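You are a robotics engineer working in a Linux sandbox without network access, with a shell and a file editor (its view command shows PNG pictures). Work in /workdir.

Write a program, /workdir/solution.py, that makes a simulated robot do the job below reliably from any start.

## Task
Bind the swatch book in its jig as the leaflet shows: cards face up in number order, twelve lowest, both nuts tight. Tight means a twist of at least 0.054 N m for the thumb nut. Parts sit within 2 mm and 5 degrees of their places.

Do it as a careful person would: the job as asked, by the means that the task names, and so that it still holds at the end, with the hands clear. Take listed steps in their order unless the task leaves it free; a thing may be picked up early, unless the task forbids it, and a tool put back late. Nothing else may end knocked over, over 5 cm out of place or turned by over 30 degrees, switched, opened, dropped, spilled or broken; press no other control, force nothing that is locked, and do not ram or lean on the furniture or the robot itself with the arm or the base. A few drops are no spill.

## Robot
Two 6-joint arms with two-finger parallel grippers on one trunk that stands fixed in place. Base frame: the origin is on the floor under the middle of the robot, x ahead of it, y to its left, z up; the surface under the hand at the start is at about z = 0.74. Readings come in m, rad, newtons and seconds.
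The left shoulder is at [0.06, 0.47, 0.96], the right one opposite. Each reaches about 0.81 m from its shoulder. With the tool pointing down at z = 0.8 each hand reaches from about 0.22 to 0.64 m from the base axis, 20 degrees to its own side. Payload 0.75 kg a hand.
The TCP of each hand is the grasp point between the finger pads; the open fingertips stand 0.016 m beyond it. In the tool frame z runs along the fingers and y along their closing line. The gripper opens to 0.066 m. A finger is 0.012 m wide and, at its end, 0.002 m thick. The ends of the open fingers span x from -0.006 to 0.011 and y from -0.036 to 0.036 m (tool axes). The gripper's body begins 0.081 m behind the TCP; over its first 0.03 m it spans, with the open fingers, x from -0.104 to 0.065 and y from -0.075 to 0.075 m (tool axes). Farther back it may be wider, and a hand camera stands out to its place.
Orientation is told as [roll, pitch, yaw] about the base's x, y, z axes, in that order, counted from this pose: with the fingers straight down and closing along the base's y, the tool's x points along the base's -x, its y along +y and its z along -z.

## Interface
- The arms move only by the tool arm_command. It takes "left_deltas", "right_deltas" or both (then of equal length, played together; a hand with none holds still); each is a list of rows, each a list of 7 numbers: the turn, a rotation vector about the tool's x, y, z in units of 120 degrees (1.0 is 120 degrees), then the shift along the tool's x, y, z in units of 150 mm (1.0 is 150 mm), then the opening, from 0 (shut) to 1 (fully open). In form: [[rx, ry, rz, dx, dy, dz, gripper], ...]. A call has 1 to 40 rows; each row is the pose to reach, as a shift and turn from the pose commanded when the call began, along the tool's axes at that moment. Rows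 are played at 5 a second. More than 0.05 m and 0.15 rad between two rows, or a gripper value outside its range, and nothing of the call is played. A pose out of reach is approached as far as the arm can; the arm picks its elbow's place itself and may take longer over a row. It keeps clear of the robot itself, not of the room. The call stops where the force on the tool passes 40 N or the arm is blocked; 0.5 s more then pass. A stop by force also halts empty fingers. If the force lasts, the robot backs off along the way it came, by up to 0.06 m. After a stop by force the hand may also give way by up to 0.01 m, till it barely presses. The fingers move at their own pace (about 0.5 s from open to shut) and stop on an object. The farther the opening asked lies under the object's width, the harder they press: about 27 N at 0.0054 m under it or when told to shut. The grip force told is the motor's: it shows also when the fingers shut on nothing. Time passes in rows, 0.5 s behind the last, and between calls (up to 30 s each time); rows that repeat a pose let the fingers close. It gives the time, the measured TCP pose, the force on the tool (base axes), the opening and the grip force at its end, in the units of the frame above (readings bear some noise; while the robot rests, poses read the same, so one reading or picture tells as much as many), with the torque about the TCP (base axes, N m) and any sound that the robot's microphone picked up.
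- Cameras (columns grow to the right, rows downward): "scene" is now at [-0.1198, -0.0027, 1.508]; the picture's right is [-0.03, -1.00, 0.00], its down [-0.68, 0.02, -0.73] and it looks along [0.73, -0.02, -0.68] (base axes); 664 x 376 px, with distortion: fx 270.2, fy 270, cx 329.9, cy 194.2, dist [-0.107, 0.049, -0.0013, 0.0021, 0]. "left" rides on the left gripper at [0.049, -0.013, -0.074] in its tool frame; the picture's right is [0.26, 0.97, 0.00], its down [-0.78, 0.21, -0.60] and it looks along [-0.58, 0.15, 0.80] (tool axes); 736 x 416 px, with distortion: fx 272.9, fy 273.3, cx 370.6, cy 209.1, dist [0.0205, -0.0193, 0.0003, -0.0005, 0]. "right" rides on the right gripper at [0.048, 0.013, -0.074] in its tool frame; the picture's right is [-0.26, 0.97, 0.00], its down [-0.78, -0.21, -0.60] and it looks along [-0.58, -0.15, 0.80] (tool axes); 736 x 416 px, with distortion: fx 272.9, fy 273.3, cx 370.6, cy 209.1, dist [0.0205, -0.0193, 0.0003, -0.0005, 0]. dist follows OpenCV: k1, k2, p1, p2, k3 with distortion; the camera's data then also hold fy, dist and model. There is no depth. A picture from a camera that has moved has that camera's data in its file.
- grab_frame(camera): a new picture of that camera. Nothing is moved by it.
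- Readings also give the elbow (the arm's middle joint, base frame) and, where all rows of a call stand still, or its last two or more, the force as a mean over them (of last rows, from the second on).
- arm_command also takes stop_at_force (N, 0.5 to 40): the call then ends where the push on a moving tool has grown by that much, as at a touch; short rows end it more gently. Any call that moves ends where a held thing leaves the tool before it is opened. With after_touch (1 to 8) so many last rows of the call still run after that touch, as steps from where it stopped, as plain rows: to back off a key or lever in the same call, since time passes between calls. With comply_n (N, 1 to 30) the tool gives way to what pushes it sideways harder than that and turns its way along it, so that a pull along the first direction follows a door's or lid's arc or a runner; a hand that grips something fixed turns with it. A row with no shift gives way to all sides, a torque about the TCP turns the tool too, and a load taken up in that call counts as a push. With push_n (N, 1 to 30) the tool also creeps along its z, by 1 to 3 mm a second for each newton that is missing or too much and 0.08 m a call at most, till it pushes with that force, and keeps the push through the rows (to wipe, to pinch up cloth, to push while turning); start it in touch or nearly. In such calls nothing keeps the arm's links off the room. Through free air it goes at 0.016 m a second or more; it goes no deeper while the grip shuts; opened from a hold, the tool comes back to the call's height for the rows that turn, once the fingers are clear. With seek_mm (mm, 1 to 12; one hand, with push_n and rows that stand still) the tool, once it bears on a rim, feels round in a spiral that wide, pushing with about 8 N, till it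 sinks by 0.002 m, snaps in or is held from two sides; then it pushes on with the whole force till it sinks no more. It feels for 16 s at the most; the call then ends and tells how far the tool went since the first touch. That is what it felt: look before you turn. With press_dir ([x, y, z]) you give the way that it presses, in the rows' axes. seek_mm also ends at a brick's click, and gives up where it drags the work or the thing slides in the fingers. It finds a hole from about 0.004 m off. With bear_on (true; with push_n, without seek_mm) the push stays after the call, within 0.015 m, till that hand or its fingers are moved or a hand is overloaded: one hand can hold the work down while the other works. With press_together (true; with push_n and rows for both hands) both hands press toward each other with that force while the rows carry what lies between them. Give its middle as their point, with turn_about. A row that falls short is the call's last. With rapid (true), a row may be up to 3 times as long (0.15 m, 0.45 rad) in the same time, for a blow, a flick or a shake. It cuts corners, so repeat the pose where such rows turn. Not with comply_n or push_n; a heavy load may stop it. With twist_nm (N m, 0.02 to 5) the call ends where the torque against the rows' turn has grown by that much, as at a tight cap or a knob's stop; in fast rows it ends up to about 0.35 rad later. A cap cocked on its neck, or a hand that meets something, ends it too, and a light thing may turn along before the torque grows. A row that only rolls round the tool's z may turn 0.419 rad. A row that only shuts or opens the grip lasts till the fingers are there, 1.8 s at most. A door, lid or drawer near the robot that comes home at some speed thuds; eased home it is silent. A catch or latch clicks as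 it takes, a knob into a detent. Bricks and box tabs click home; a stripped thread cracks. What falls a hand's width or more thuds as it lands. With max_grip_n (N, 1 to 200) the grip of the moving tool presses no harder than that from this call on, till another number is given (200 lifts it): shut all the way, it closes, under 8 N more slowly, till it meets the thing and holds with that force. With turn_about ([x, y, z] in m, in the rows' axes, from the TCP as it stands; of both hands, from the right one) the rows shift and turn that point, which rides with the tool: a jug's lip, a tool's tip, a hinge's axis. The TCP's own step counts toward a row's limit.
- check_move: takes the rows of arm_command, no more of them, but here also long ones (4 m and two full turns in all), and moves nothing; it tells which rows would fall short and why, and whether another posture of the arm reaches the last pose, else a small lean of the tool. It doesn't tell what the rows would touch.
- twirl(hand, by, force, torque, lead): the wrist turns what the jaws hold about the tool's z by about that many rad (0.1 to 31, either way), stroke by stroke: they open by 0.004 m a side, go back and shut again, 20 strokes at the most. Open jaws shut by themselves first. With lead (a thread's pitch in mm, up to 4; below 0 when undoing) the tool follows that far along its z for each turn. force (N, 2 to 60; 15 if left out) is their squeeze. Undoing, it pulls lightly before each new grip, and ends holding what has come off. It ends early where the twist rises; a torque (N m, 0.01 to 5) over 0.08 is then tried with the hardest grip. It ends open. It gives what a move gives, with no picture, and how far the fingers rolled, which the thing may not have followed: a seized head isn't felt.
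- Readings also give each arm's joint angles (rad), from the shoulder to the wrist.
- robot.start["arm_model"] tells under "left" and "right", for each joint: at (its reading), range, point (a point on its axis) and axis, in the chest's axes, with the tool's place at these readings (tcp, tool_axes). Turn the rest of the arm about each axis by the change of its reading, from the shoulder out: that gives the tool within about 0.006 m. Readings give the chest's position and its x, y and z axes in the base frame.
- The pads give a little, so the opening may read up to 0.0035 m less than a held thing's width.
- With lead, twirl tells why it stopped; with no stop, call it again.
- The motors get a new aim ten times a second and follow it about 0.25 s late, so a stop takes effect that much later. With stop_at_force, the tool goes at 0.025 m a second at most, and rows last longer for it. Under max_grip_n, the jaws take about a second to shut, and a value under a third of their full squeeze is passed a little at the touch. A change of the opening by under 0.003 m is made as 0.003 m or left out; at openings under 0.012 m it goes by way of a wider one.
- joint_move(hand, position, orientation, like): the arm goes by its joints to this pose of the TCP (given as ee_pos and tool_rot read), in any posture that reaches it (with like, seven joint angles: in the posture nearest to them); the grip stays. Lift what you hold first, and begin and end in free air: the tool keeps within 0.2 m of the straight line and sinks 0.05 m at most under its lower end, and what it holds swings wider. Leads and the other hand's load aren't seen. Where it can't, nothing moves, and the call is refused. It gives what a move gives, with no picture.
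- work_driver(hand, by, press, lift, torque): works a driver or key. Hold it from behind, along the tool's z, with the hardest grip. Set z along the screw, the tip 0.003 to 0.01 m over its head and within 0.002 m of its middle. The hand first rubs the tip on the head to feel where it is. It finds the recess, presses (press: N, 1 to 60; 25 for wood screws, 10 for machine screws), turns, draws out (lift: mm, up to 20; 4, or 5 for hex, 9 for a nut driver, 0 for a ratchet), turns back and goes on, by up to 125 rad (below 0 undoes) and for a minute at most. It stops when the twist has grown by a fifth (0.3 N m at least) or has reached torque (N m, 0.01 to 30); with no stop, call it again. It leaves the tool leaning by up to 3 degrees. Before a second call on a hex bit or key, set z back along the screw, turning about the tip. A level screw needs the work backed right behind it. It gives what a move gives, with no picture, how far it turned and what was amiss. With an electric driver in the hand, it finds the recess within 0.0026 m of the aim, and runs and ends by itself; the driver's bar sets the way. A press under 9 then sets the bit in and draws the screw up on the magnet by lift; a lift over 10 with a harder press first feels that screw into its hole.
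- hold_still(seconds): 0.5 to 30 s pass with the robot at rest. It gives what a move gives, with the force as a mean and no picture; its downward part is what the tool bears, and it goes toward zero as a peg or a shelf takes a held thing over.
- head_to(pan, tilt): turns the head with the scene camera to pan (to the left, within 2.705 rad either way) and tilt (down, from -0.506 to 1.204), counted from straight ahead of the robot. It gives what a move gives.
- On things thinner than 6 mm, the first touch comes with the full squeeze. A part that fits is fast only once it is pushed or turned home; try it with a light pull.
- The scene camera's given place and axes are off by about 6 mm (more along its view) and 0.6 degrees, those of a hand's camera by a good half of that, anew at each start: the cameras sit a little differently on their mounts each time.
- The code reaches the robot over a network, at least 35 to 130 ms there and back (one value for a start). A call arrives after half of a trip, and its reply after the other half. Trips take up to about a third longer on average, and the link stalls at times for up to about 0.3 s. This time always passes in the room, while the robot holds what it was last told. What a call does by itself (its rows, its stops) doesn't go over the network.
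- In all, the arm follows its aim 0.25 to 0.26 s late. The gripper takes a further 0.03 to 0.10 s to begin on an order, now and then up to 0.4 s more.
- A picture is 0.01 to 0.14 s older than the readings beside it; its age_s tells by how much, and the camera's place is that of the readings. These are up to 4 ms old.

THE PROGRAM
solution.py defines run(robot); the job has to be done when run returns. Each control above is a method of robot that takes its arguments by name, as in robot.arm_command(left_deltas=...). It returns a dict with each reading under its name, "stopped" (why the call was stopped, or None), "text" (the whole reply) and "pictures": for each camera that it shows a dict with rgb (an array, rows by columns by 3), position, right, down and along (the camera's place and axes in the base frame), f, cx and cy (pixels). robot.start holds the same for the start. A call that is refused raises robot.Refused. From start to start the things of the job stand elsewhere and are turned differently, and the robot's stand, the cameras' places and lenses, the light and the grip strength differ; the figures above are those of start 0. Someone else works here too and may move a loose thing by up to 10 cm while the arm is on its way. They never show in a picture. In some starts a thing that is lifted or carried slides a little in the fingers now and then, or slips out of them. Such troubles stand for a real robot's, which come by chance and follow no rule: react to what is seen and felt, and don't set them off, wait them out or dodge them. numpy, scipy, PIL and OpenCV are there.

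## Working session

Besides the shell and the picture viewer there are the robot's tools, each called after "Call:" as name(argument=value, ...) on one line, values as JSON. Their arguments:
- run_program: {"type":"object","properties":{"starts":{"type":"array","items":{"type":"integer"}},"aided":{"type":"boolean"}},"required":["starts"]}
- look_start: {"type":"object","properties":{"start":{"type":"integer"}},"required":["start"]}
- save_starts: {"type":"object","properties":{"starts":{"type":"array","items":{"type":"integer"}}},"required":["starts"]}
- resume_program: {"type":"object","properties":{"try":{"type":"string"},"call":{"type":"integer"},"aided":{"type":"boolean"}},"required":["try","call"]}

Start 0 reads:
t: 0.0
left_ee_pos: [0.3271, 0.1354, 1.0518]
left_tool_rot: [0.017, 0.014, -0.003]
left_force: [1.4, -0.3, -0.5]
left_ft_torque: [-0.01, 0.02, -0.02]
left_opening: 0.066
left_gripper_force: 0.0
left_joint angles: [0.897, 0.255, 0.0, 1.264, 0.0, 1.648, 0.894]
left_elbow: [0.143, 0.3661, 1.2349]
right_ee_pos: [0.3194, -0.1499, 1.0187]
right_tool_rot: [-0.014, 0.01, 0.005]
right_force: [-0.5, 0.2, 0.4]
right_ft_torque: [-0.02, 0.04, 0.01]
right_opening: 0.066
right_gripper_force: 0.1
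right_joint angles: [0.89, 0.195, 0.0, 1.457, 0.0, 1.508, 0.885]
right_elbow: [0.133, -0.38, 1.2431]
chest position: [0.0001, -0.0002, 0.96]
chest axes: [[1.0, 0.0, 0.0], [0.0, 1.0, 0.0], [0.0, 0.0, 1.0]]
head pan, tilt: [-0.031, 0.75]
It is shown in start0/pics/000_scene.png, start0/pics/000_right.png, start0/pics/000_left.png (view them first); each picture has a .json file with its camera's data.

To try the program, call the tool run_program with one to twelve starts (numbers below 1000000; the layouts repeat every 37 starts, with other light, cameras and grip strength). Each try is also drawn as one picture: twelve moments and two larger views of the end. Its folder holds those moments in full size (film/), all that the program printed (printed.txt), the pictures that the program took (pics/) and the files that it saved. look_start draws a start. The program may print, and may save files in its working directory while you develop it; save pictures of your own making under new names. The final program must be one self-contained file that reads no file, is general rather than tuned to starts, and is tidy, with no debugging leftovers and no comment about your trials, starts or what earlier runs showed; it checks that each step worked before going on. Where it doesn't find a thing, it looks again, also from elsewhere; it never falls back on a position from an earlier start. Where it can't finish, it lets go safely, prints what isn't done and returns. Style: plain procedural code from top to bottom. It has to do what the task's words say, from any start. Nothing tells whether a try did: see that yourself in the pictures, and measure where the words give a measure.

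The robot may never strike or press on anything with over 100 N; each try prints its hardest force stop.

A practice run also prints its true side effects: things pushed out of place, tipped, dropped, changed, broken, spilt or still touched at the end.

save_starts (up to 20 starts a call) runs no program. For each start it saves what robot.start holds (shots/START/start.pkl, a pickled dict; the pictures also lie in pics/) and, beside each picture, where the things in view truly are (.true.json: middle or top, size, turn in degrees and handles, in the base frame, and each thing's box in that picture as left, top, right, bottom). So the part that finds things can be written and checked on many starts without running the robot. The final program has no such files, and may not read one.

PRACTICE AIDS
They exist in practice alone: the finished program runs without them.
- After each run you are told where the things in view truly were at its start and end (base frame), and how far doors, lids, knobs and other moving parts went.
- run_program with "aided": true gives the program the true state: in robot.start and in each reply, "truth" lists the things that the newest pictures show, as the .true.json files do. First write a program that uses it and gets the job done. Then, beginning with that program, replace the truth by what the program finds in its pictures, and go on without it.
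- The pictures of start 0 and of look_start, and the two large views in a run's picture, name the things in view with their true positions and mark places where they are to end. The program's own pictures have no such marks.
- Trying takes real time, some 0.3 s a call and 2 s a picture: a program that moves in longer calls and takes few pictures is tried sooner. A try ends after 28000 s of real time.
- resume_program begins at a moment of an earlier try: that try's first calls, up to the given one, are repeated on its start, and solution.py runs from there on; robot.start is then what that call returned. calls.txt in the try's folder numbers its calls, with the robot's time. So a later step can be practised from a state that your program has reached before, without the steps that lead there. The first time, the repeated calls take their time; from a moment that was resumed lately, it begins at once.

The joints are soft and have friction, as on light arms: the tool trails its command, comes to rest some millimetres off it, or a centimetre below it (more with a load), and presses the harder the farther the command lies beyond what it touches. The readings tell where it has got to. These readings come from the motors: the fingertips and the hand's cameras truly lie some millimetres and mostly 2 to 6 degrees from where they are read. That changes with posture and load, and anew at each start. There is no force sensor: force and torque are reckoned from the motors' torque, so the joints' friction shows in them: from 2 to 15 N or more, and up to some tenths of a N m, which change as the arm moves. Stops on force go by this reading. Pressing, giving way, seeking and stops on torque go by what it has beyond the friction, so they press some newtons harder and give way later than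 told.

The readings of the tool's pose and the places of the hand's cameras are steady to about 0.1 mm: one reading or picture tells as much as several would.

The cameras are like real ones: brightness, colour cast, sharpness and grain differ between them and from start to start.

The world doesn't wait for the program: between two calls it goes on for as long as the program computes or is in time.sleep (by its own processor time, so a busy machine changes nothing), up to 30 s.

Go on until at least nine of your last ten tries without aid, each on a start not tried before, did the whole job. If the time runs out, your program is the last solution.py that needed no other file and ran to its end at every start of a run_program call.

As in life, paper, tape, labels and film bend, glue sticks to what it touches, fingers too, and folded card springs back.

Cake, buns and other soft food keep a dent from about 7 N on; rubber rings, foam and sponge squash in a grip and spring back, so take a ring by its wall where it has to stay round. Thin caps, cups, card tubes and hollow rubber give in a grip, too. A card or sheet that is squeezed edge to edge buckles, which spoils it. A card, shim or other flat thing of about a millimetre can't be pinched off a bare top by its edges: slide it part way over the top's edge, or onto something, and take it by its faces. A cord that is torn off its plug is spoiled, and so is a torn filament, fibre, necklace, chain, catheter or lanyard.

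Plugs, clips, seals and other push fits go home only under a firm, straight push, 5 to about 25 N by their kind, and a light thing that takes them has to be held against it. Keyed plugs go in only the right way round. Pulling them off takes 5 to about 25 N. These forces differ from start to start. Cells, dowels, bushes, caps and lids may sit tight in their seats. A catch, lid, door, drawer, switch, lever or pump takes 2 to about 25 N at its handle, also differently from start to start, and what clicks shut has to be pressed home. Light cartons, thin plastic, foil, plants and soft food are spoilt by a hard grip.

```bash
cd /workdir; ls -laR . | head -50; cat start0/pics/*.json; nproc; free -g; python3 -V
```

```text
.:
total 16
drwxr-xr-x  4 agent agent 4096 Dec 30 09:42 .
drwxr-xr-x 22 root  root  4096 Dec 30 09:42 ..
drwxr-xr-x  2 agent agent 4096 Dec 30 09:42 pics
drwxr-xr-x  3 agent agent 4096 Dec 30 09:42 start0

./pics:
total 8
drwxr-xr-x 2 agent agent 4096 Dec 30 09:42 .
drwxr-xr-x 4 agent agent 4096 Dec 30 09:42 ..

./start0:
total 12
drwxr-xr-x 3 agent agent 4096 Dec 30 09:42 .
drwxr-xr-x 4 agent agent 4096 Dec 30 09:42 ..
drwxr-xr-x 2 agent agent 4096 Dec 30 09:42 pics

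./start0/pics:
total 1312
drwxr-xr-x 2 agent agent   4096 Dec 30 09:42 .
drwxr-xr-x 3 agent agent   4096 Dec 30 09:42 ..
-rw-r--r-- 1 agent agent    277 Jan  1  1970 000_left.json
-rw-r--r-- 1 agent agent 479673 Jan  1  1970 000_left.png
-rw-r--r-- 1 agent agent    277 Jan  1  1970 000_right.json
-rw-r--r-- 1 agent agent 504445 Jan  1  1970 000_right.png
-rw-r--r-- 1 agent agent    276 Jan  1  1970 000_scene.json
-rw-r--r-- 1 agent agent 328954 Jan  1  1970 000_scene.png
{"position": [0.2784, 0.1206, 1.1271], "right": [-0.2528, 0.9673, 0.0219], "down": [0.7846, 0.1918, 0.5896], "along": [0.5662, 0.1662, -0.8073], "f": 272.9, "cx": 370.6, "cy": 209.1, "fy": 273.3, "dist": [0.0205, -0.0193, 0.0003, -0.0005, 0], "model": "radial", "age_s": 0.032}{"position": [0.2712, -0.1361, 1.0924], "right": [0.251, 0.9679, -0.0151], "down": [0.7831, -0.1938, 0.591], "along": [0.569, -0.1601, -0.8065], "f": 272.9, "cx": 370.6, "cy": 209.1, "fy": 273.3, "dist": [0.0205, -0.0193, 0.0003, -0.0005, 0], "model": "radial", "age_s": 0.044}{"position": [-0.1198, -0.0027, 1.508], "right": [-0.0315, -0.9995, 0.0], "down": [-0.6811, 0.0215, -0.7319], "along": [0.7315, -0.023, -0.6814], "f": 270.2, "cx": 329.9, "cy": 194.2, "fy": 270.0, "dist": [-0.107, 0.049, -0.0013, 0.0021, 0], "model": "radial", "age_s": 0.042}2
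               total        used        free      shared  buff/cache   available
Mem:               3           0           3           0           0           3
Swap:              0           0           0
Python 3.13.15
```

View /workdir/start0/pics/000_scene.png

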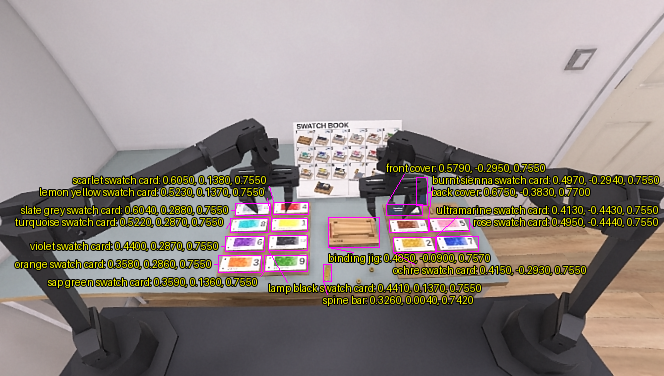

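View /workdir/start0/pics/000_right.png

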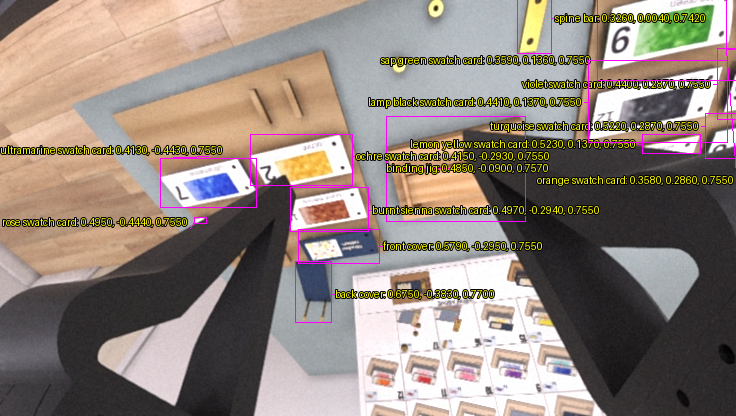

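View /workdir/start0/pics/000_left.png

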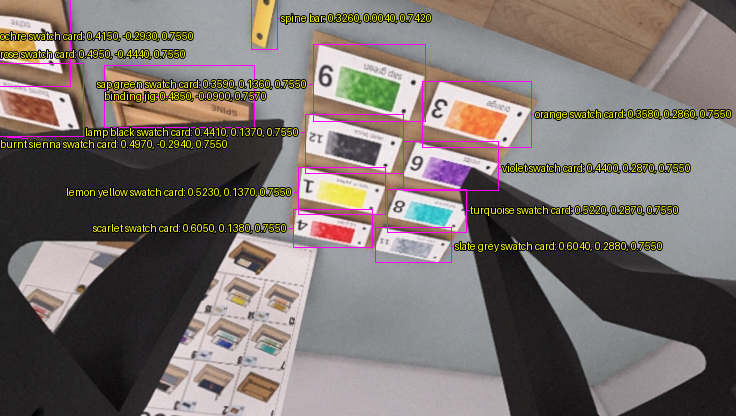

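Call:
save_starts(starts=[0,1,2,3,4,5,6,7,8,9,10,11,12,13,14,15,16,17,18,19])

```text
shots/0: start.pkl, pics/000_scene.true.json, pics/000_right.true.json, pics/000_left.true.json
shots/1: start.pkl, pics/000_scene.true.json, pics/000_right.true.json, pics/000_left.true.json
shots/2: start.pkl, pics/000_scene.true.json, pics/000_right.true.json, pics/000_left.true.json
shots/3: start.pkl, pics/000_scene.true.json, pics/000_right.true.json, pics/000_left.true.json
shots/4: start.pkl, pics/000_scene.true.json, pics/000_right.true.json, pics/000_left.true.json
shots/5: start.pkl, pics/000_scene.true.json, pics/000_right.true.json, pics/000_left.true.json
shots/6: start.pkl, pics/000_scene.true.json, pics/000_right.true.json, pics/000_left.true.json
shots/7: start.pkl, pics/000_scene.true.json, pics/000_right.true.json, pics/000_left.true.json
shots/8: start.pkl, pics/000_scene.true.json, pics/000_right.true.json, pics/000_left.true.json
shots/9: start.pkl, pics/000_scene.true.json, pics/000_right.true.json, pics/000_left.true.json
shots/10: start.pkl, pics/000_scene.true.json, pics/000_right.true.json, pics/000_left.true.json
shots/11: start.pkl, pics/000_scene.true.json, pics/000_right.true.json, pics/000_left.true.json
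shots/12: start.pkl, pics/000_scene.true.json, pics/000_right.true.json, pics/000_left.true.json
shots/13: start.pkl, pics/000_scene.true.json, pics/000_right.true.json, pics/000_left.true.json
shots/14: start.pkl, pics/000_scene.true.json, pics/000_right.true.json, pics/000_left.true.json
shots/15: start.pkl, pics/000_scene.true.json, pics/000_right.true.json, pics/000_left.true.json
shots/16: start.pkl, pics/000_scene.true.json, pics/000_right.true.json, pics/000_left.true.json
shots/17: start.pkl, pics/000_scene.true.json, pics/000_right.true.json, pics/000_left.true.json
shots/18: start.pkl, pics/000_scene.true.json, pics/000_right.true.json, pics/000_left.true.json
shots/19: start.pkl, pics/000_scene.true.json, pics/000_right.true.json, pics/000_left.true.json
```

Call:
look_start(start=1)

```text
t: 0.0
left_ee_pos: [0.3651, 0.318, 1.0057]
left_tool_rot: [0.011, 0.017, -0.002]
left_force: [0.2, -0.1, 0.5]
left_ft_torque: [0.01, 0.0, 0.0]
left_opening: 0.066
left_gripper_force: 0.0
left_joint angles: [0.463, -0.031, 0.0, 1.791, 0.0, 1.401, 0.461]
left_elbow: [0.105, 0.4481, 1.262]
right_ee_pos: [0.3482, -0.0493, 0.9819]
right_tool_rot: [-0.017, 0.014, 0.009]
right_force: [-0.8, 0.0, -0.2]
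right_ft_torque: [0.04, 0.03, -0.05]
right_opening: 0.066
right_gripper_force: 0.1
right_joint angles: [0.97, 0.579, 0.0, 0.981, 0.002, 1.604, 0.96]
right_elbow: [0.1811, -0.293, 1.1779]
chest position: [0.0001, 0.0, 0.9602]
chest axes: [[1.0, 0.0, 0.0], [0.0, 1.0, 0.0], [0.0, 0.0, 1.0]]
head pan, tilt: [0.106, 0.716]
pictures: runs/002_start1/pics/000_scene.png, runs/002_start1/pics/000_right.png, runs/002_start1/pics/000_left.png
```

```bash
cd /workdir; ls -R shots/0 runs; cat shots/0/pics/000_scene.true.json; echo; cat shots/0/pics/000_right.true.json | head -c 1500; python3 -c "
import pickle
s=pickle.load(open('shots/0/start.pkl','rb'))
for k,v in s.items():
    if k!='pictures': print(k, repr(v)[:3000])
for k,v in s['pictures'].items(): print(k,{a:(b if a!='rgb' else b.shape) for a,b in v.items()})
"
```

```text
runs:
002_start1

runs/002_start1:
pics

runs/002_start1/pics:
000_left.json
000_left.png
000_right.json
000_right.png
000_scene.json
000_scene.png

shots/0:
pics
start.pkl

shots/0/pics:
000_left.json
000_left.png
000_left.true.json
000_right.json
000_right.png
000_right.true.json
000_scene.json
000_scene.png
000_scene.true.json
{"time_s": 0.0, "things": [{"name": "binding jig", "centre": [0.485, -0.09, 0.757], "size": [0.17, 0.12, 0.034], "yaw": -90.0, "tilt": 0, "foot_top_z": [0.74, 0.774], "box": [328, 217, 379, 247]}, {"name": "back cover", "centre": [0.675, -0.383, 0.77], "size": [0.13, 0.056, 0.053], "yaw": 165.0, "tilt": 3, "foot_top_z": [0.74, 0.8], "box": [416, 177, 427, 205]}, {"name": "lemon yellow swatch card", "centre": [0.523, 0.137, 0.755], "size": [0.13, 0.056, 0.003], "yaw": -90.0, "tilt": 0, "foot_top_z": [0.754, 0.757], "box": [271, 218, 307, 231]}, {"name": "ochre swatch card", "centre": [0.415, -0.293, 0.755], "size": [0.13, 0.056,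 0.003], "yaw": -91.0, "tilt": 0, "foot_top_z": [0.754, 0.757], "box": [393, 237, 435, 252]}, {"name": "orange swatch card", "centre": [0.358, 0.286, 0.755], "size": [0.13, 0.056, 0.003], "yaw": -90.0, "tilt": 0, "foot_top_z": [0.754, 0.757], "box": [218, 255, 261, 272]}, {"name": "scarlet swatch card", "centre": [0.605, 0.138, 0.755], "size": [0.13, 0.056, 0.003], "yaw": -90.0, "tilt": 0, "foot_top_z": [0.754, 0.757], "box": [273, 202, 308, 214]}, {"name": "rose swatch card", "centre": [0.495, -0.444, 0.755], "size": [0.13, 0.056, 0.003], "yaw": -91.0, "tilt": 0, "foot_top_z": [0.754, 0.757], "box": [429, 218, 469, 231]}, {"name": "violet swatch card", "centre": [0.44, 0.287, 0.755], "size": [0.13, 0.056, 0.003], "yaw": -90.0, "tilt": 0, "foot_top_z": [0.754, 0.757], "box": [225, 236, 264, 251]}, {"name": "ultramarine swatch card", "centre": [0.413, -0.443, 0.755], "size": [0.13, 0.056, 0.003], "yaw": -91.0, "tilt": 0, "foot_top_z": [0.754, 0.757], "box": [436, 236, 478, 251]}, {"name": "turquoise swatch card", "centre": [0.522, 0.287, 0.755], "size": [0.13, 0.056, 0.003], "yaw": -90.0, "tilt": 0, "foot_top_z": [0.754, 0.757], "box": [230, 218, 268, 232]}, {"name": "sap green swatch card", "centre": [0.359, 0.136, 0.755], "size": [0.13, 0.056, 0.003], "yaw": -90.0, "tilt": 0, "foot_top_z": [0.754, 0.757], "box": [264, 255, 307, 271]}, {"name": "burnt sienna swatch card", "centre": [0.497, -0.294, 0.755], "size": [0.13, 0.056, 0.003], "yaw": -91.0, "tilt": 0, "foot_top_z": [0.754, 0.757], "box": [389, 219, 428, 232]}, {"name": "slate grey swatch card", "centre": [0.604, 0.288, 0.755], "size": [0.13, 0.056, 0.003], "yaw": -90.0, "tilt": 0, "foot_top_z": [0.754, 0.757], "box": [235, 203, 270, 215]}, {"name": "lamp black swatch card", "centre": [0.441, 0.137, 0.755], "size":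 [0.13, 0.056, 0.003], "yaw": -90.0, "tilt": 0, "foot_top_z": [0.754, 0.757], "box": [268, 235, 307, 250]}, {"name": "front cover", "centre": [0.579, -0.295, 0.755], "size": [0.13, 0.056, 0.003], "yaw": -91.0, "tilt": 0, "foot_top_z": [0.754, 0.757], "box": [386, 204, 422, 215]}, {"name": "spine bar", "centre": [0.326, 0.004, 0.742], "size": [0.018, 0.056, 0.004], "yaw": -99.0, "tilt": 0, "foot_top_z": [0.74, 0.744], "box": [323, 264, 331, 281]}]}
{"time_s": 0.0, "things": [{"name": "binding jig", "centre": [0.485, -0.09, 0.757], "size": [0.17, 0.12, 0.034], "yaw": -90.0, "tilt": 0, "foot_top_z": [0.74, 0.774], "box": [386, 116, 525, 221]}, {"name": "back cover", "centre": [0.675, -0.383, 0.77], "size": [0.13, 0.056, 0.053], "yaw": 165.0, "tilt": 3, "foot_top_z": [0.74, 0.8], "box": [295, 261, 331, 322]}, {"name": "lemon yellow swatch card", "centre": [0.523, 0.137, 0.755], "size": [0.13, 0.056, 0.003], "yaw": -90.0, "tilt": 0, "foot_top_z": [0.754, 0.757], "box": [642, 134, 700, 153]}, {"name": "ochre swatch card", "centre": [0.415, -0.293, 0.755], "size": [0.13, 0.056, 0.003], "yaw": -91.0, "tilt": 0, "foot_top_z": [0.754, 0.757], "box": [250, 134, 352, 185]}, {"name": "orange swatch card", "centre": [0.358, 0.286, 0.755], "size": [0.13, 0.056, 0.003], "yaw": -90.0, "tilt": 0, "foot_top_z": [0.754, 0.757], "box": [726, -14, 761, 49]}, {"name": "scarlet swatch card", "centre": [0.605, 0.138, 0.755], "size": [0.13, 0.056, 0.003], "yaw": -90.0, "tilt": 0, "foot_top_z": [0.754, 0.757]}, {"name": "rose swatch card", "centre": [0.495, -0.444, 0.755], "size": [0.13, 0.056, 0.003], "yaw": -91.0, "tilt": 0, "foot_top_z": [0.754, 0.757], "box": [194, 217, 206, 223]}, {"name": "violet swatch card", "centre": [0.44, 0.287, 0.755], "size": [0.13, 0.056, 0.003], "yaw": -90.0, "tilt":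 0, "foot_top_z": [0.754, 0.757], "box": [717, 48, 775, 119]}, {"name": "ultramarine swatch card", "centre": [0.413, -0.443, 0.755], "size": [0.13, 0.stopped None
text 't: 0.0\nleft_ee_pos: [0.3271, 0.1354, 1.0518]\nleft_tool_rot: [0.017, 0.014, -0.003]\nleft_force: [1.4, -0.3, -0.5]\nleft_ft_torque: [-0.01, 0.02, -0.02]\nleft_opening: 0.066\nleft_gripper_force: 0.0\nleft_joint angles: [0.897, 0.255, 0.0, 1.264, 0.0, 1.648, 0.894]\nleft_elbow: [0.143, 0.3661, 1.2349]\nright_ee_pos: [0.3194, -0.1499, 1.0187]\nright_tool_rot: [-0.014, 0.01, 0.005]\nright_force: [-0.5, 0.2, 0.4]\nright_ft_torque: [-0.02, 0.04, 0.01]\nright_opening: 0.066\nright_gripper_force: 0.1\nright_joint angles: [0.89, 0.195, 0.0, 1.457, 0.0, 1.508, 0.885]\nright_elbow: [0.133, -0.38, 1.2431]\nchest position: [0.0001, -0.0002, 0.96]\nchest axes: [[1.0, 0.0, 0.0], [0.0, 1.0, 0.0], [0.0, 0.0, 1.0]]\nhead pan, tilt: [-0.031, 0.75]'
t 0.0
left_ee_pos [0.3271, 0.1354, 1.0518]
left_tool_rot [0.017, 0.014, -0.003]
left_force [1.4, -0.3, -0.5]
left_ft_torque [-0.01, 0.02, -0.02]
left_opening 0.066
left_gripper_force 0.0
left_joint angles [0.897, 0.255, 0.0, 1.264, 0.0, 1.648, 0.894]
left_elbow [0.143, 0.3661, 1.2349]
right_ee_pos [0.3194, -0.1499, 1.0187]
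right_tool_rot [-0.014, 0.01, 0.005]
right_force [-0.5, 0.2, 0.4]
right_ft_torque [-0.02, 0.04, 0.01]
right_opening 0.066
right_gripper_force 0.1
right_joint angles [0.89, 0.195, 0.0, 1.457, 0.0, 1.508, 0.885]
right_elbow [0.133, -0.38, 1.2431]
chest position [0.0001, -0.0002, 0.96]
chest axes [[1.0, 0.0, 0.0], [0.0, 1.0, 0.0], [0.0, 0.0, 1.0]]
head pan, tilt [-0.031, 0.75]
arm_model {'left': {'at': [0.89727, 0.25447, 0.0, 1.26292, 0.00017, 1.64759, 0.89291], 'range': [[-3.05433, 3.05433], [-1.81514, 1.22173], [0.0, 0.0], [0.03491, 3.10669], [-3.05433, 3.05433], [-1.8326, 2.19911], [-3.05433, 3.05433]], 'point': [[0.06, 0.47, -0.048], [0.06, 0.47, 0.0], [0.06, 0.47, 0.0], [0.1431, 0.3659, 0.2753], [0.2676, 0.2098, 0.286], [0.3299, 0.1318, 0.2913], [0.3284, 0.1337, 0.1866]], 'axis': [[0.0, 0.0, -1.0], [0.7816, 0.6237, 0.0], [0.0, 0.0, 0.0], [0.7816, 0.6237, 0.0], [-0.6228, 0.7805, -0.0533], [0.7816, 0.6237, -0.0002], [0.0147, -0.0181, 0.9997]], 'slides': [False, False, False, False, False, False, False], 'tcp': [0.3271, 0.1354, 0.0917], 'tool_axes': [[-0.9999, 0.0035, 0.0139], [0.0037, 0.9998, 0.0181], [-0.0139, 0.0181, -0.9997]]}, 'right': {'at': [0.88959, 0.19478, 0.0, 1.45718, 0.00035, 1.50762, 0.88401], 'range': [[-3.05433, 3.05433], [-1.81514, 1.22173], [0.0, 0.0], [0.03491, 3.10669], [-3.05433, 3.05433], [-1.8326, 2.19911], [-3.05433, 3.05433]], 'point': [[0.06, -0.47, -0.0481], [0.06, -0.47, 0.0], [0.06, -0.47, 0.0], [0.1334, -0.3795, 0.2828], [0.2589, -0.2247, 0.2666], [0.3217, -0.1473, 0.2585], [0.3205, -0.1487, 0.1538]], 'axis': [[0.0, 0.0, 1.0], [-0.7768, 0.6298, 0.0], [0.0, 0.0, 0.0], [-0.7768, 0.6298, 0.0], [0.6277, 0.7742, -0.081], [-0.7767, 0.6298, 0.0003], [-0.0116, -0.0137, -0.9998]], 'slides': [False, False, False, False, False, False, False], 'tcp': [0.3194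, -0.15, 0.0588], 'tool_axes': [[-0.9999, -0.0046, 0.0109], [-0.0048, 0.9999, -0.0137], [-0.0108, -0.0137, -0.9998]]}}
scene {'position': array([-0.1198, -0.0027,  1.508 ]), 'right': array([-0.0315, -0.9995,  0.    ]), 'down': array([-0.6811,  0.0215, -0.7319]), 'along': array([ 0.7315, -0.023 , -0.6814]), 'f': 270.2, 'cx': 329.9, 'cy': 194.2, 'fy': 270.0, 'dist': array([-0.107 ,  0.049 , -0.0013,  0.0021,  0.    ]), 'model': 'radial', 'age_s': 0.042, 'rgb': (376, 664, 3)}
right {'position': array([ 0.2712, -0.1361,  1.0924]), 'right': array([ 0.251 ,  0.9679, -0.0151]), 'down': array([ 0.7831, -0.1938,  0.591 ]), 'along': array([ 0.569 , -0.1601, -0.8065]), 'f': 272.9, 'cx': 370.6, 'cy': 209.1, 'fy': 273.3, 'dist': array([ 0.0205, -0.0193,  0.0003, -0.0005,  0.    ]), 'model': 'radial', 'age_s': 0.044, 'rgb': (416, 736, 3)}
left {'position': array([0.2784, 0.1206, 1.1271]), 'right': array([-0.2528,  0.9673,  0.0219]), 'down': array([0.7846, 0.1918, 0.5896]), 'along': array([ 0.5662,  0.1662, -0.8073]), 'f': 272.9, 'cx': 370.6, 'cy': 209.1, 'fy': 273.3, 'dist': array([ 0.0205, -0.0193,  0.0003, -0.0005,  0.    ]), 'model': 'radial', 'age_s': 0.032, 'rgb': (416, 736, 3)}
```

View /workdir/runs/002_start1/pics/000_scene.png

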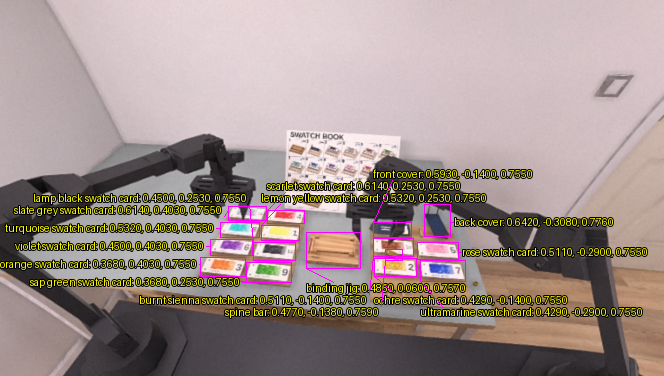

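```bash
cd /workdir; cat > tab.py <<'E'
import json,sys,glob
for s in sorted(int(p.split('/')[1]) for p in glob.glob('shots/*')):
    T={}
    for c in ['scene','left','right']:
        for t in json.load(open(f'shots/{s}/pics/000_{c}.true.json'))['things']:
            T[t['name']]=t
    print('--',s)
    for n,t in T.items():
        if 'swatch' in n and len(sys.argv)<2: continue
        print('  ',n,t['centre'],t['size'],t['yaw'],t['tilt'],t['foot_top_z'],{k:v for k,v in t.items() if k not in('name','centre','size','yaw','tilt','foot_top_z','box')})
E
python3 tab.py
```

```text
-- 0
   binding jig [0.485, -0.09, 0.757] [0.17, 0.12, 0.034] -90.0 0 [0.74, 0.774] {}
   back cover [0.675, -0.383, 0.77] [0.13, 0.056, 0.053] 165.0 3 [0.74, 0.8] {}
   front cover [0.579, -0.295, 0.755] [0.13, 0.056, 0.003] -91.0 0 [0.754, 0.757] {}
   spine bar [0.326, 0.004, 0.742] [0.018, 0.056, 0.004] -99.0 0 [0.74, 0.744] {}
-- 1
   binding jig [0.485, 0.06, 0.757] [0.17, 0.12, 0.034] -90.0 0 [0.74, 0.774] {}
   back cover [0.642, -0.308, 0.776] [0.13, 0.056, 0.053] -175.0 9 [0.74, 0.813] {}
   front cover [0.593, -0.14, 0.755] [0.13, 0.056, 0.003] -90.0 0 [0.754, 0.757] {}
   spine bar [0.477, -0.138, 0.759] [0.018, 0.056, 0.004] -31.0 0 [0.757, 0.761] {}
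-- 2
   binding jig [0.485, 0.01, 0.757] [0.17, 0.12, 0.034] -90.0 0 [0.74, 0.774] {}
   back cover [0.627, -0.383, 0.777] [0.13, 0.056, 0.053] 33.0 11 [0.74, 0.815] {}
   front cover [0.61, -0.166, 0.755] [0.13, 0.056, 0.003] -89.0 0 [0.754, 0.757] {}
   spine bar [0.427, -0.377, 0.759] [0.018, 0.056, 0.004] 38.0 0 [0.757, 0.761] {}
-- 3
   binding jig [0.435, -0.04, 0.757] [0.17, 0.12, 0.034] -90.0 0 [0.74, 0.774] {}
   back cover [0.33, -0.311, 0.777] [0.13, 0.056, 0.053] 90.0 4 [0.746, 0.808] {}
   front cover [0.553, -0.23, 0.755] [0.13, 0.056, 0.003] -91.0 0 [0.754, 0.757] {}
   spine bar [0.292, -0.077, 0.742] [0.018, 0.056, 0.004] 89.0 0 [0.74, 0.744] {}
-- 4
   binding jig [0.435, 0.01, 0.757] [0.17, 0.12, 0.034] -90.0 0 [0.74, 0.774] {}
   back cover [0.497, -0.42, 0.771] [0.13, 0.056, 0.053] -172.0 6 [0.74, 0.802] {}
   front cover [0.532, -0.179, 0.755] [0.13, 0.056, 0.003] -92.0 0 [0.754, 0.757] {}
   spine bar [0.616, -0.299, 0.742] [0.018, 0.056, 0.004] 38.0 0 [0.74, 0.744] {}
-- 5
   binding jig [0.485, 0.01, 0.757] [0.17, 0.12, 0.034] -90.0 0 [0.74, 0.774] {}
   back cover [0.669, -0.375, 0.774] [0.13, 0.056, 0.053] -1.0 7 [0.74, 0.808] {}
   front cover [0.596, -0.174, 0.755] [0.13, 0.056, 0.003] -91.0 0 [0.754, 0.757] {}
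   spine bar [0.33, -0.23, 0.748] [0.018, 0.056, 0.004] -178.0 0 [0.746, 0.75] {}
-- 6
   binding jig [0.485, 0.06, 0.757] [0.17, 0.12, 0.034] -90.0 0 [0.74, 0.774] {}
   back cover [0.636, -0.342, 0.777] [0.13, 0.056, 0.053] 154.0 9 [0.74, 0.813] {}
   front cover [0.593, -0.147, 0.755] [0.13, 0.056, 0.003] -93.0 0 [0.754, 0.757] {}
   spine bar [0.364, -0.171, 0.754] [0.018, 0.056, 0.004] 40.0 13 [0.746, 0.761] {}
-- 7
   binding jig [0.485, -0.04, 0.757] [0.17, 0.12, 0.034] -90.0 0 [0.74, 0.774] {}
   back cover [0.669, -0.363, 0.77] [0.13, 0.056, 0.053] 71.0 7 [0.74, 0.8] {}
   front cover [0.595, -0.258, 0.755] [0.13, 0.056, 0.003] -93.0 0 [0.754, 0.757] {}
   spine bar [0.358, -0.434, 0.748] [0.018, 0.056, 0.004] 12.0 0 [0.746, 0.75] {}
-- 8
   binding jig [0.435, -0.14, 0.757] [0.17, 0.12, 0.034] -90.0 0 [0.74, 0.774] {}
   back cover [0.508, -0.574, 0.779] [0.13, 0.056, 0.053] 77.0 13 [0.737, 0.82] {}
   front cover [0.542, -0.366, 0.755] [0.13, 0.056, 0.003] -94.0 0 [0.754, 0.757] {}
   spine bar [0.317, -0.074, 0.742] [0.018, 0.056, 0.004] 158.0 0 [0.74, 0.744] {}
-- 9
   binding jig [0.435, 0.01, 0.757] [0.17, 0.12, 0.034] -90.0 0 [0.74, 0.774] {}
   back cover [0.623, -0.347, 0.77] [0.13, 0.056, 0.053] 179.0 3 [0.74, 0.8] {}
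   front cover [0.532, -0.18, 0.755] [0.13, 0.056, 0.003] -89.0 0 [0.754, 0.757] {}
   spine bar [0.392, -0.424, 0.746] [0.018, 0.056, 0.004] -146.0 8 [0.74, 0.751] {}
-- 10
   binding jig [0.535, 0.01, 0.757] [0.17, 0.12, 0.034] -90.0 0 [0.74, 0.774] {}
   back cover [0.738, -0.319, 0.767] [0.13, 0.056, 0.053] 70.0 0 [0.74, 0.793] {}
   front cover [0.652, -0.177, 0.755] [0.13, 0.056, 0.003] -91.0 0 [0.754, 0.757] {}
   spine bar [0.36, -0.247, 0.747] [0.018, 0.056, 0.004] -39.0 12 [0.74, 0.754] {}
-- 11
   binding jig [0.485, 0.06, 0.757] [0.17, 0.12, 0.034] -90.0 0 [0.74, 0.774] {}
   back cover [0.676, -0.259, 0.767] [0.13, 0.056, 0.053] -80.0 0 [0.74, 0.793] {}
   front cover [0.58, -0.145, 0.755] [0.13, 0.056, 0.003] -91.0 0 [0.754, 0.757] {}
   spine bar [0.331, -0.252, 0.748] [0.018, 0.056, 0.004] -28.0 0 [0.746, 0.75] {}
-- 12
   binding jig [0.535, -0.09, 0.757] [0.17, 0.12, 0.034] -90.0 0 [0.74, 0.774] {}
   back cover [0.742, -0.407, 0.77] [0.13, 0.056, 0.053] -160.0 3 [0.74, 0.8] {}
   front cover [0.654, -0.271, 0.755] [0.13, 0.056, 0.003] -91.0 0 [0.754, 0.757] {}
   spine bar [0.428, 0.041, 0.742] [0.018, 0.056, 0.004] 164.0 0 [0.74, 0.744] {}
-- 13
   binding jig [0.485, -0.04, 0.757] [0.17, 0.12, 0.034] -90.0 0 [0.74, 0.774] {}
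   back cover [0.663, -0.376, 0.773] [0.13, 0.056, 0.053] -64.0 16 [0.74, 0.807] {}
   front cover [0.593, -0.24, 0.755] [0.13, 0.056, 0.003] -90.0 0 [0.754, 0.757] {}
   spine bar [0.324, -0.448, 0.748] [0.018, 0.056, 0.004] 149.0 0 [0.746, 0.75] {}
-- 14
   binding jig [0.535, -0.09, 0.757] [0.17, 0.12, 0.034] -90.0 0 [0.74, 0.774] {}
   back cover [0.708, -0.481, 0.775] [0.13, 0.056, 0.053] -139.0 7 [0.74, 0.81] {}
   front cover [0.643, -0.29, 0.755] [0.13, 0.056, 0.003] -90.0 0 [0.754, 0.757] {}
   spine bar [0.44, -0.474, 0.748] [0.018, 0.056, 0.004] 177.0 0 [0.746, 0.75] {}
-- 15
   binding jig [0.435, -0.04, 0.757] [0.17, 0.12, 0.034] -90.0 0 [0.74, 0.774] {}
   back cover [0.625, -0.345, 0.77] [0.13, 0.056, 0.053] -109.0 5 [0.74, 0.801] {}
   front cover [0.559, -0.248, 0.755] [0.13, 0.056, 0.003] -92.0 0 [0.754, 0.757] {}
   spine bar [0.272, -0.342, 0.748] [0.018, 0.056, 0.004] -165.0 0 [0.746, 0.75] {}
-- 16
   binding jig [0.535, 0.01, 0.757] [0.17, 0.12, 0.034] -90.0 0 [0.74, 0.774] {}
   back cover [0.713, -0.391, 0.77] [0.13, 0.056, 0.053] -90.0 7 [0.74, 0.799] {}
   front cover [0.65, -0.206, 0.755] [0.13, 0.056, 0.003] -92.0 0 [0.754, 0.757] {}
   spine bar [0.533, -0.441, 0.745] [0.018, 0.056, 0.004] -75.0 12 [0.74, 0.751] {}
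-- 17
   binding jig [0.385, 0.01, 0.757] [0.17, 0.12, 0.034] -90.0 0 [0.74, 0.774] {}
   back cover [0.536, -0.329, 0.776] [0.13, 0.056, 0.053] -80.0 20 [0.74, 0.811] {}
   front cover [0.494, -0.194, 0.755] [0.13, 0.056, 0.003] -92.0 0 [0.754, 0.757] {}
   spine bar [0.492, -0.059, 0.742] [0.018, 0.056, 0.004] 98.0 0 [0.74, 0.744] {}
-- 18
   binding jig [0.485, 0.01, 0.757] [0.17, 0.12, 0.034] -90.0 0 [0.74, 0.774] {}
   back cover [0.323, -0.392, 0.773] [0.13, 0.056, 0.053] 93.0 0 [0.746, 0.799] {}
   front cover [0.602, -0.201, 0.755] [0.13, 0.056, 0.003] -92.0 0 [0.754, 0.757] {}
   spine bar [0.536, -0.254, 0.759] [0.018, 0.056, 0.004] 57.0 0 [0.757, 0.761] {}
-- 19
   binding jig [0.385, -0.09, 0.757] [0.17, 0.12, 0.034] -90.0 0 [0.74, 0.774] {}
   back cover [0.521, -0.433, 0.777] [0.13, 0.056, 0.053] 16.0 10 [0.746, 0.808] {}
   front cover [0.491, -0.302, 0.755] [0.13, 0.056, 0.003] -90.0 0 [0.754, 0.757] {}
   spine bar [0.41, -0.249, 0.759] [0.018, 0.056, 0.004] 33.0 0 [0.757, 0.761] {}
```

Call:
save_starts(starts=[20,21,22,23,24,25,26,27,28,29,30,31,32,33,34,35,36])

```text
shots/20: start.pkl, pics/000_scene.true.json, pics/000_right.true.json, pics/000_left.true.json
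shots/21: start.pkl, pics/000_scene.true.json, pics/000_right.true.json, pics/000_left.true.json
shots/22: start.pkl, pics/000_scene.true.json, pics/000_right.true.json, pics/000_left.true.json
shots/23: start.pkl, pics/000_scene.true.json, pics/000_right.true.json, pics/000_left.true.json
shots/24: start.pkl, pics/000_scene.true.json, pics/000_right.true.json, pics/000_left.true.json
shots/25: start.pkl, pics/000_scene.true.json, pics/000_right.true.json, pics/000_left.true.json
shots/26: start.pkl, pics/000_scene.true.json, pics/000_right.true.json, pics/000_left.true.json
shots/27: start.pkl, pics/000_scene.true.json, pics/000_right.true.json, pics/000_left.true.json
shots/28: start.pkl, pics/000_scene.true.json, pics/000_right.true.json, pics/000_left.true.json
shots/29: start.pkl, pics/000_scene.true.json, pics/000_right.true.json, pics/000_left.true.json
shots/30: start.pkl, pics/000_scene.true.json, pics/000_right.true.json, pics/000_left.true.json
shots/31: start.pkl, pics/000_scene.true.json, pics/000_right.true.json, pics/000_left.true.json
shots/32: start.pkl, pics/000_scene.true.json, pics/000_right.true.json, pics/000_left.true.json
shots/33: start.pkl, pics/000_scene.true.json, pics/000_right.true.json, pics/000_left.true.json
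shots/34: start.pkl, pics/000_scene.true.json, pics/000_right.true.json, pics/000_left.true.json
shots/35: start.pkl, pics/000_scene.true.json, pics/000_right.true.json, pics/000_left.true.json
shots/36: start.pkl, pics/000_scene.true.json, pics/000_right.true.json, pics/000_left.true.json
```

```bash
cd /workdir; python3 tab.py | tail -n 85; python3 - <<'E'
import pickle, numpy as np
from PIL import Image
for s in [0,1]:
    st=pickle.load(open(f'shots/{s}/start.pkl','rb'))
    im=Image.fromarray(st['pictures']['scene']['rgb']).crop((180,100,520,320)).resize((1360,880),Image.LANCZOS)
    im.save(f'pics/s{s}_scene.png')
    im=Image.fromarray(st['pictures']['right']['rgb']).rotate(180).resize((1472,832),Image.LANCZOS)
    im.save(f'pics/s{s}_right.png')
E
```

```text
-- 20
   binding jig [0.435, 0.06, 0.757] [0.17, 0.12, 0.034] -90.0 0 [0.74, 0.774] {}
   back cover [0.627, -0.279, 0.774] [0.13, 0.056, 0.053] -14.0 7 [0.74, 0.808] {}
   front cover [0.557, -0.147, 0.755] [0.13, 0.056, 0.003] -93.0 0 [0.754, 0.757] {}
   spine bar [0.292, 0.044, 0.742] [0.018, 0.056, 0.004] -116.0 0 [0.74, 0.744] {}
-- 21
   binding jig [0.535, 0.01, 0.757] [0.17, 0.12, 0.034] -90.0 0 [0.74, 0.774] {}
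   back cover [0.738, -0.303, 0.775] [0.13, 0.056, 0.053] -141.0 7 [0.74, 0.809] {}
   front cover [0.663, -0.211, 0.755] [0.13, 0.056, 0.003] -92.0 0 [0.754, 0.757] {}
   spine bar [0.465, -0.163, 0.757] [0.018, 0.056, 0.004] -137.0 20 [0.746, 0.767] {}
-- 22
   binding jig [0.435, -0.09, 0.757] [0.17, 0.12, 0.034] -90.0 0 [0.74, 0.774] {}
   back cover [0.565, -0.374, 0.777] [0.13, 0.056, 0.053] -177.0 10 [0.74, 0.815] {}
   front cover [0.518, -0.276, 0.755] [0.13, 0.056, 0.003] -88.0 0 [0.754, 0.757] {}
   spine bar [0.386, -0.455, 0.759] [0.018, 0.056, 0.004] 63.0 0 [0.757, 0.761] {}
-- 23
   binding jig [0.485, -0.04, 0.757] [0.17, 0.12, 0.034] -90.0 0 [0.74, 0.774] {}
   back cover [0.592, -0.457, 0.777] [0.13, 0.056, 0.053] 161.0 13 [0.74, 0.814] {}
   front cover [0.569, -0.24, 0.755] [0.13, 0.056, 0.003] -89.0 0 [0.754, 0.757] {}
   spine bar [0.325, -0.046, 0.742] [0.018, 0.056, 0.004] -105.0 0 [0.74, 0.744] {}
-- 24
   binding jig [0.435, 0.01, 0.757] [0.17, 0.12, 0.034] -90.0 0 [0.74, 0.774] {}
   back cover [0.575, -0.342, 0.777] [0.13, 0.056, 0.053] 38.0 6 [0.744, 0.81] {}
   front cover [0.547, -0.189, 0.755] [0.13, 0.056, 0.003] -92.0 0 [0.754, 0.757] {}
   spine bar [0.572, -0.093, 0.745] [0.018, 0.056, 0.004] 167.0 7 [0.74, 0.751] {}
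-- 25
   binding jig [0.535, 0.01, 0.757] [0.17, 0.12, 0.034] -90.0 0 [0.74, 0.774] {}
   back cover [0.677, -0.339, 0.781] [0.13, 0.056, 0.053] -110.0 0 [0.754, 0.807] {}
   front cover [0.659, -0.188, 0.755] [0.13, 0.056, 0.003] -89.0 0 [0.754, 0.757] {}
   spine bar [0.499, -0.191, 0.759] [0.018, 0.056, 0.004] -154.0 0 [0.757, 0.761] {}
-- 26
   binding jig [0.485, 0.01, 0.757] [0.17, 0.12, 0.034] -90.0 0 [0.74, 0.774] {}
   back cover [0.308, -0.341, 0.773] [0.13, 0.056, 0.053] -91.0 0 [0.746, 0.799] {}
   front cover [0.598, -0.205, 0.755] [0.13, 0.056, 0.003] -95.0 0 [0.754, 0.757] {}
   spine bar [0.572, -0.193, 0.759] [0.018, 0.056, 0.004] -150.0 0 [0.757, 0.761] {}
-- 27
   binding jig [0.435, 0.06, 0.757] [0.17, 0.12, 0.034] -90.0 0 [0.74, 0.774] {}
   back cover [0.56, -0.378, 0.77] [0.13, 0.056, 0.053] 173.0 7 [0.74, 0.801] {}
   front cover [0.559, -0.134, 0.755] [0.13, 0.056, 0.003] -92.0 0 [0.754, 0.757] {}
   spine bar [0.281, 0.1, 0.742] [0.018, 0.056, 0.004] -161.0 0 [0.74, 0.744] {}
-- 28
   binding jig [0.435, 0.01, 0.757] [0.17, 0.12, 0.034] -90.0 0 [0.74, 0.774] {}
   back cover [0.596, -0.391, 0.776] [0.13, 0.056, 0.053] 166.0 9 [0.74, 0.813] {}
   front cover [0.547, -0.173, 0.755] [0.13, 0.056, 0.003] -89.0 0 [0.754, 0.757] {}
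   spine bar [0.297, 0.035, 0.742] [0.018, 0.056, 0.004] -106.0 0 [0.74, 0.744] {}
-- 29
   binding jig [0.535, -0.04, 0.757] [0.17, 0.12, 0.034] -90.0 0 [0.74, 0.774] {}
   back cover [0.69, -0.458, 0.772] [0.13, 0.056, 0.053] -144.0 5 [0.74, 0.804] {}
   front cover [0.643, -0.24, 0.755] [0.13, 0.056, 0.003] -90.0 0 [0.754, 0.757] {}
   spine bar [0.391, -0.196, 0.748] [0.018, 0.056, 0.004] -80.0 0 [0.746, 0.75] {}
-- 30
   binding jig [0.435, 0.01, 0.757] [0.17, 0.12, 0.034] -90.0 0 [0.74, 0.774] {}
   back cover [0.582, -0.365, 0.777] [0.13, 0.056, 0.053] 170.0 9 [0.74, 0.814] {}
   front cover [0.535, -0.179, 0.755] [0.13, 0.056, 0.003] -90.0 0 [0.754, 0.757] {}
   spine bar [0.323, 0.036, 0.742] [0.018, 0.056, 0.004] -64.0 0 [0.74, 0.744] {}
-- 31
   binding jig [0.535, -0.04, 0.757] [0.17, 0.12, 0.034] -90.0 0 [0.74, 0.774] {}
   back cover [0.722, -0.399, 0.77] [0.13, 0.056, 0.053] 171.0 3 [0.74, 0.8] {}
   front cover [0.643, -0.255, 0.755] [0.13, 0.056, 0.003] -94.0 0 [0.754, 0.757] {}
   spine bar [0.347, -0.303, 0.747] [0.018, 0.056, 0.004] 146.0 13 [0.74, 0.753] {}
-- 32
   binding jig [0.535, -0.04, 0.757] [0.17, 0.12, 0.034] -90.0 0 [0.74, 0.774] {}
   back cover [0.718, -0.335, 0.775] [0.13, 0.056, 0.053] 171.0 7 [0.74, 0.81] {}
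   front cover [0.648, -0.231, 0.755] [0.13, 0.056, 0.003] -90.0 0 [0.754, 0.757] {}
   spine bar [0.512, -0.418, 0.759] [0.018, 0.056, 0.004] 134.0 8 [0.753, 0.765] {}
-- 33
   binding jig [0.435, -0.09, 0.757] [0.17, 0.12, 0.034] -90.0 0 [0.74, 0.774] {}
   back cover [0.606, -0.463, 0.771] [0.13, 0.056, 0.053] 153.0 4 [0.74, 0.802] {}
   front cover [0.526, -0.292, 0.755] [0.13, 0.056, 0.003] -86.0 0 [0.754, 0.757] {}
   spine bar [0.482, -0.496, 0.759] [0.018, 0.056, 0.004] -106.0 0 [0.757, 0.761] {}
-- 34
   binding jig [0.485, 0.06, 0.757] [0.17, 0.12, 0.034] -90.0 0 [0.74, 0.774] {}
   back cover [0.602, -0.238, 0.779] [0.13, 0.056, 0.053] -179.0 12 [0.74, 0.819] {}
   front cover [0.57, -0.134, 0.755] [0.13, 0.056, 0.003] -90.0 0 [0.754, 0.757] {}
   spine bar [0.484, -0.073, 0.759] [0.018, 0.056, 0.004] -96.0 0 [0.757, 0.761] {}
-- 35
   binding jig [0.535, -0.04, 0.757] [0.17, 0.12, 0.034] -90.0 0 [0.74, 0.774] {}
   back cover [0.73, -0.372, 0.767] [0.13, 0.056, 0.053] -85.0 0 [0.74, 0.793] {}
   front cover [0.643, -0.24, 0.755] [0.13, 0.056, 0.003] -90.0 0 [0.754, 0.757] {}
   spine bar [0.366, -0.466, 0.748] [0.018, 0.056, 0.004] 163.0 11 [0.74, 0.755] {}
-- 36
   binding jig [0.485, 0.06, 0.757] [0.17, 0.12, 0.034] -90.0 0 [0.74, 0.774] {}
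   back cover [0.67, -0.249, 0.774] [0.13, 0.056, 0.053] 14.0 7 [0.74, 0.809] {}
   front cover [0.593, -0.14, 0.755] [0.13, 0.056, 0.003] -90.0 0 [0.754, 0.757] {}
   spine bar [0.618, -0.057, 0.745] [0.018, 0.056, 0.004] 84.0 23 [0.74, 0.751] {}
```

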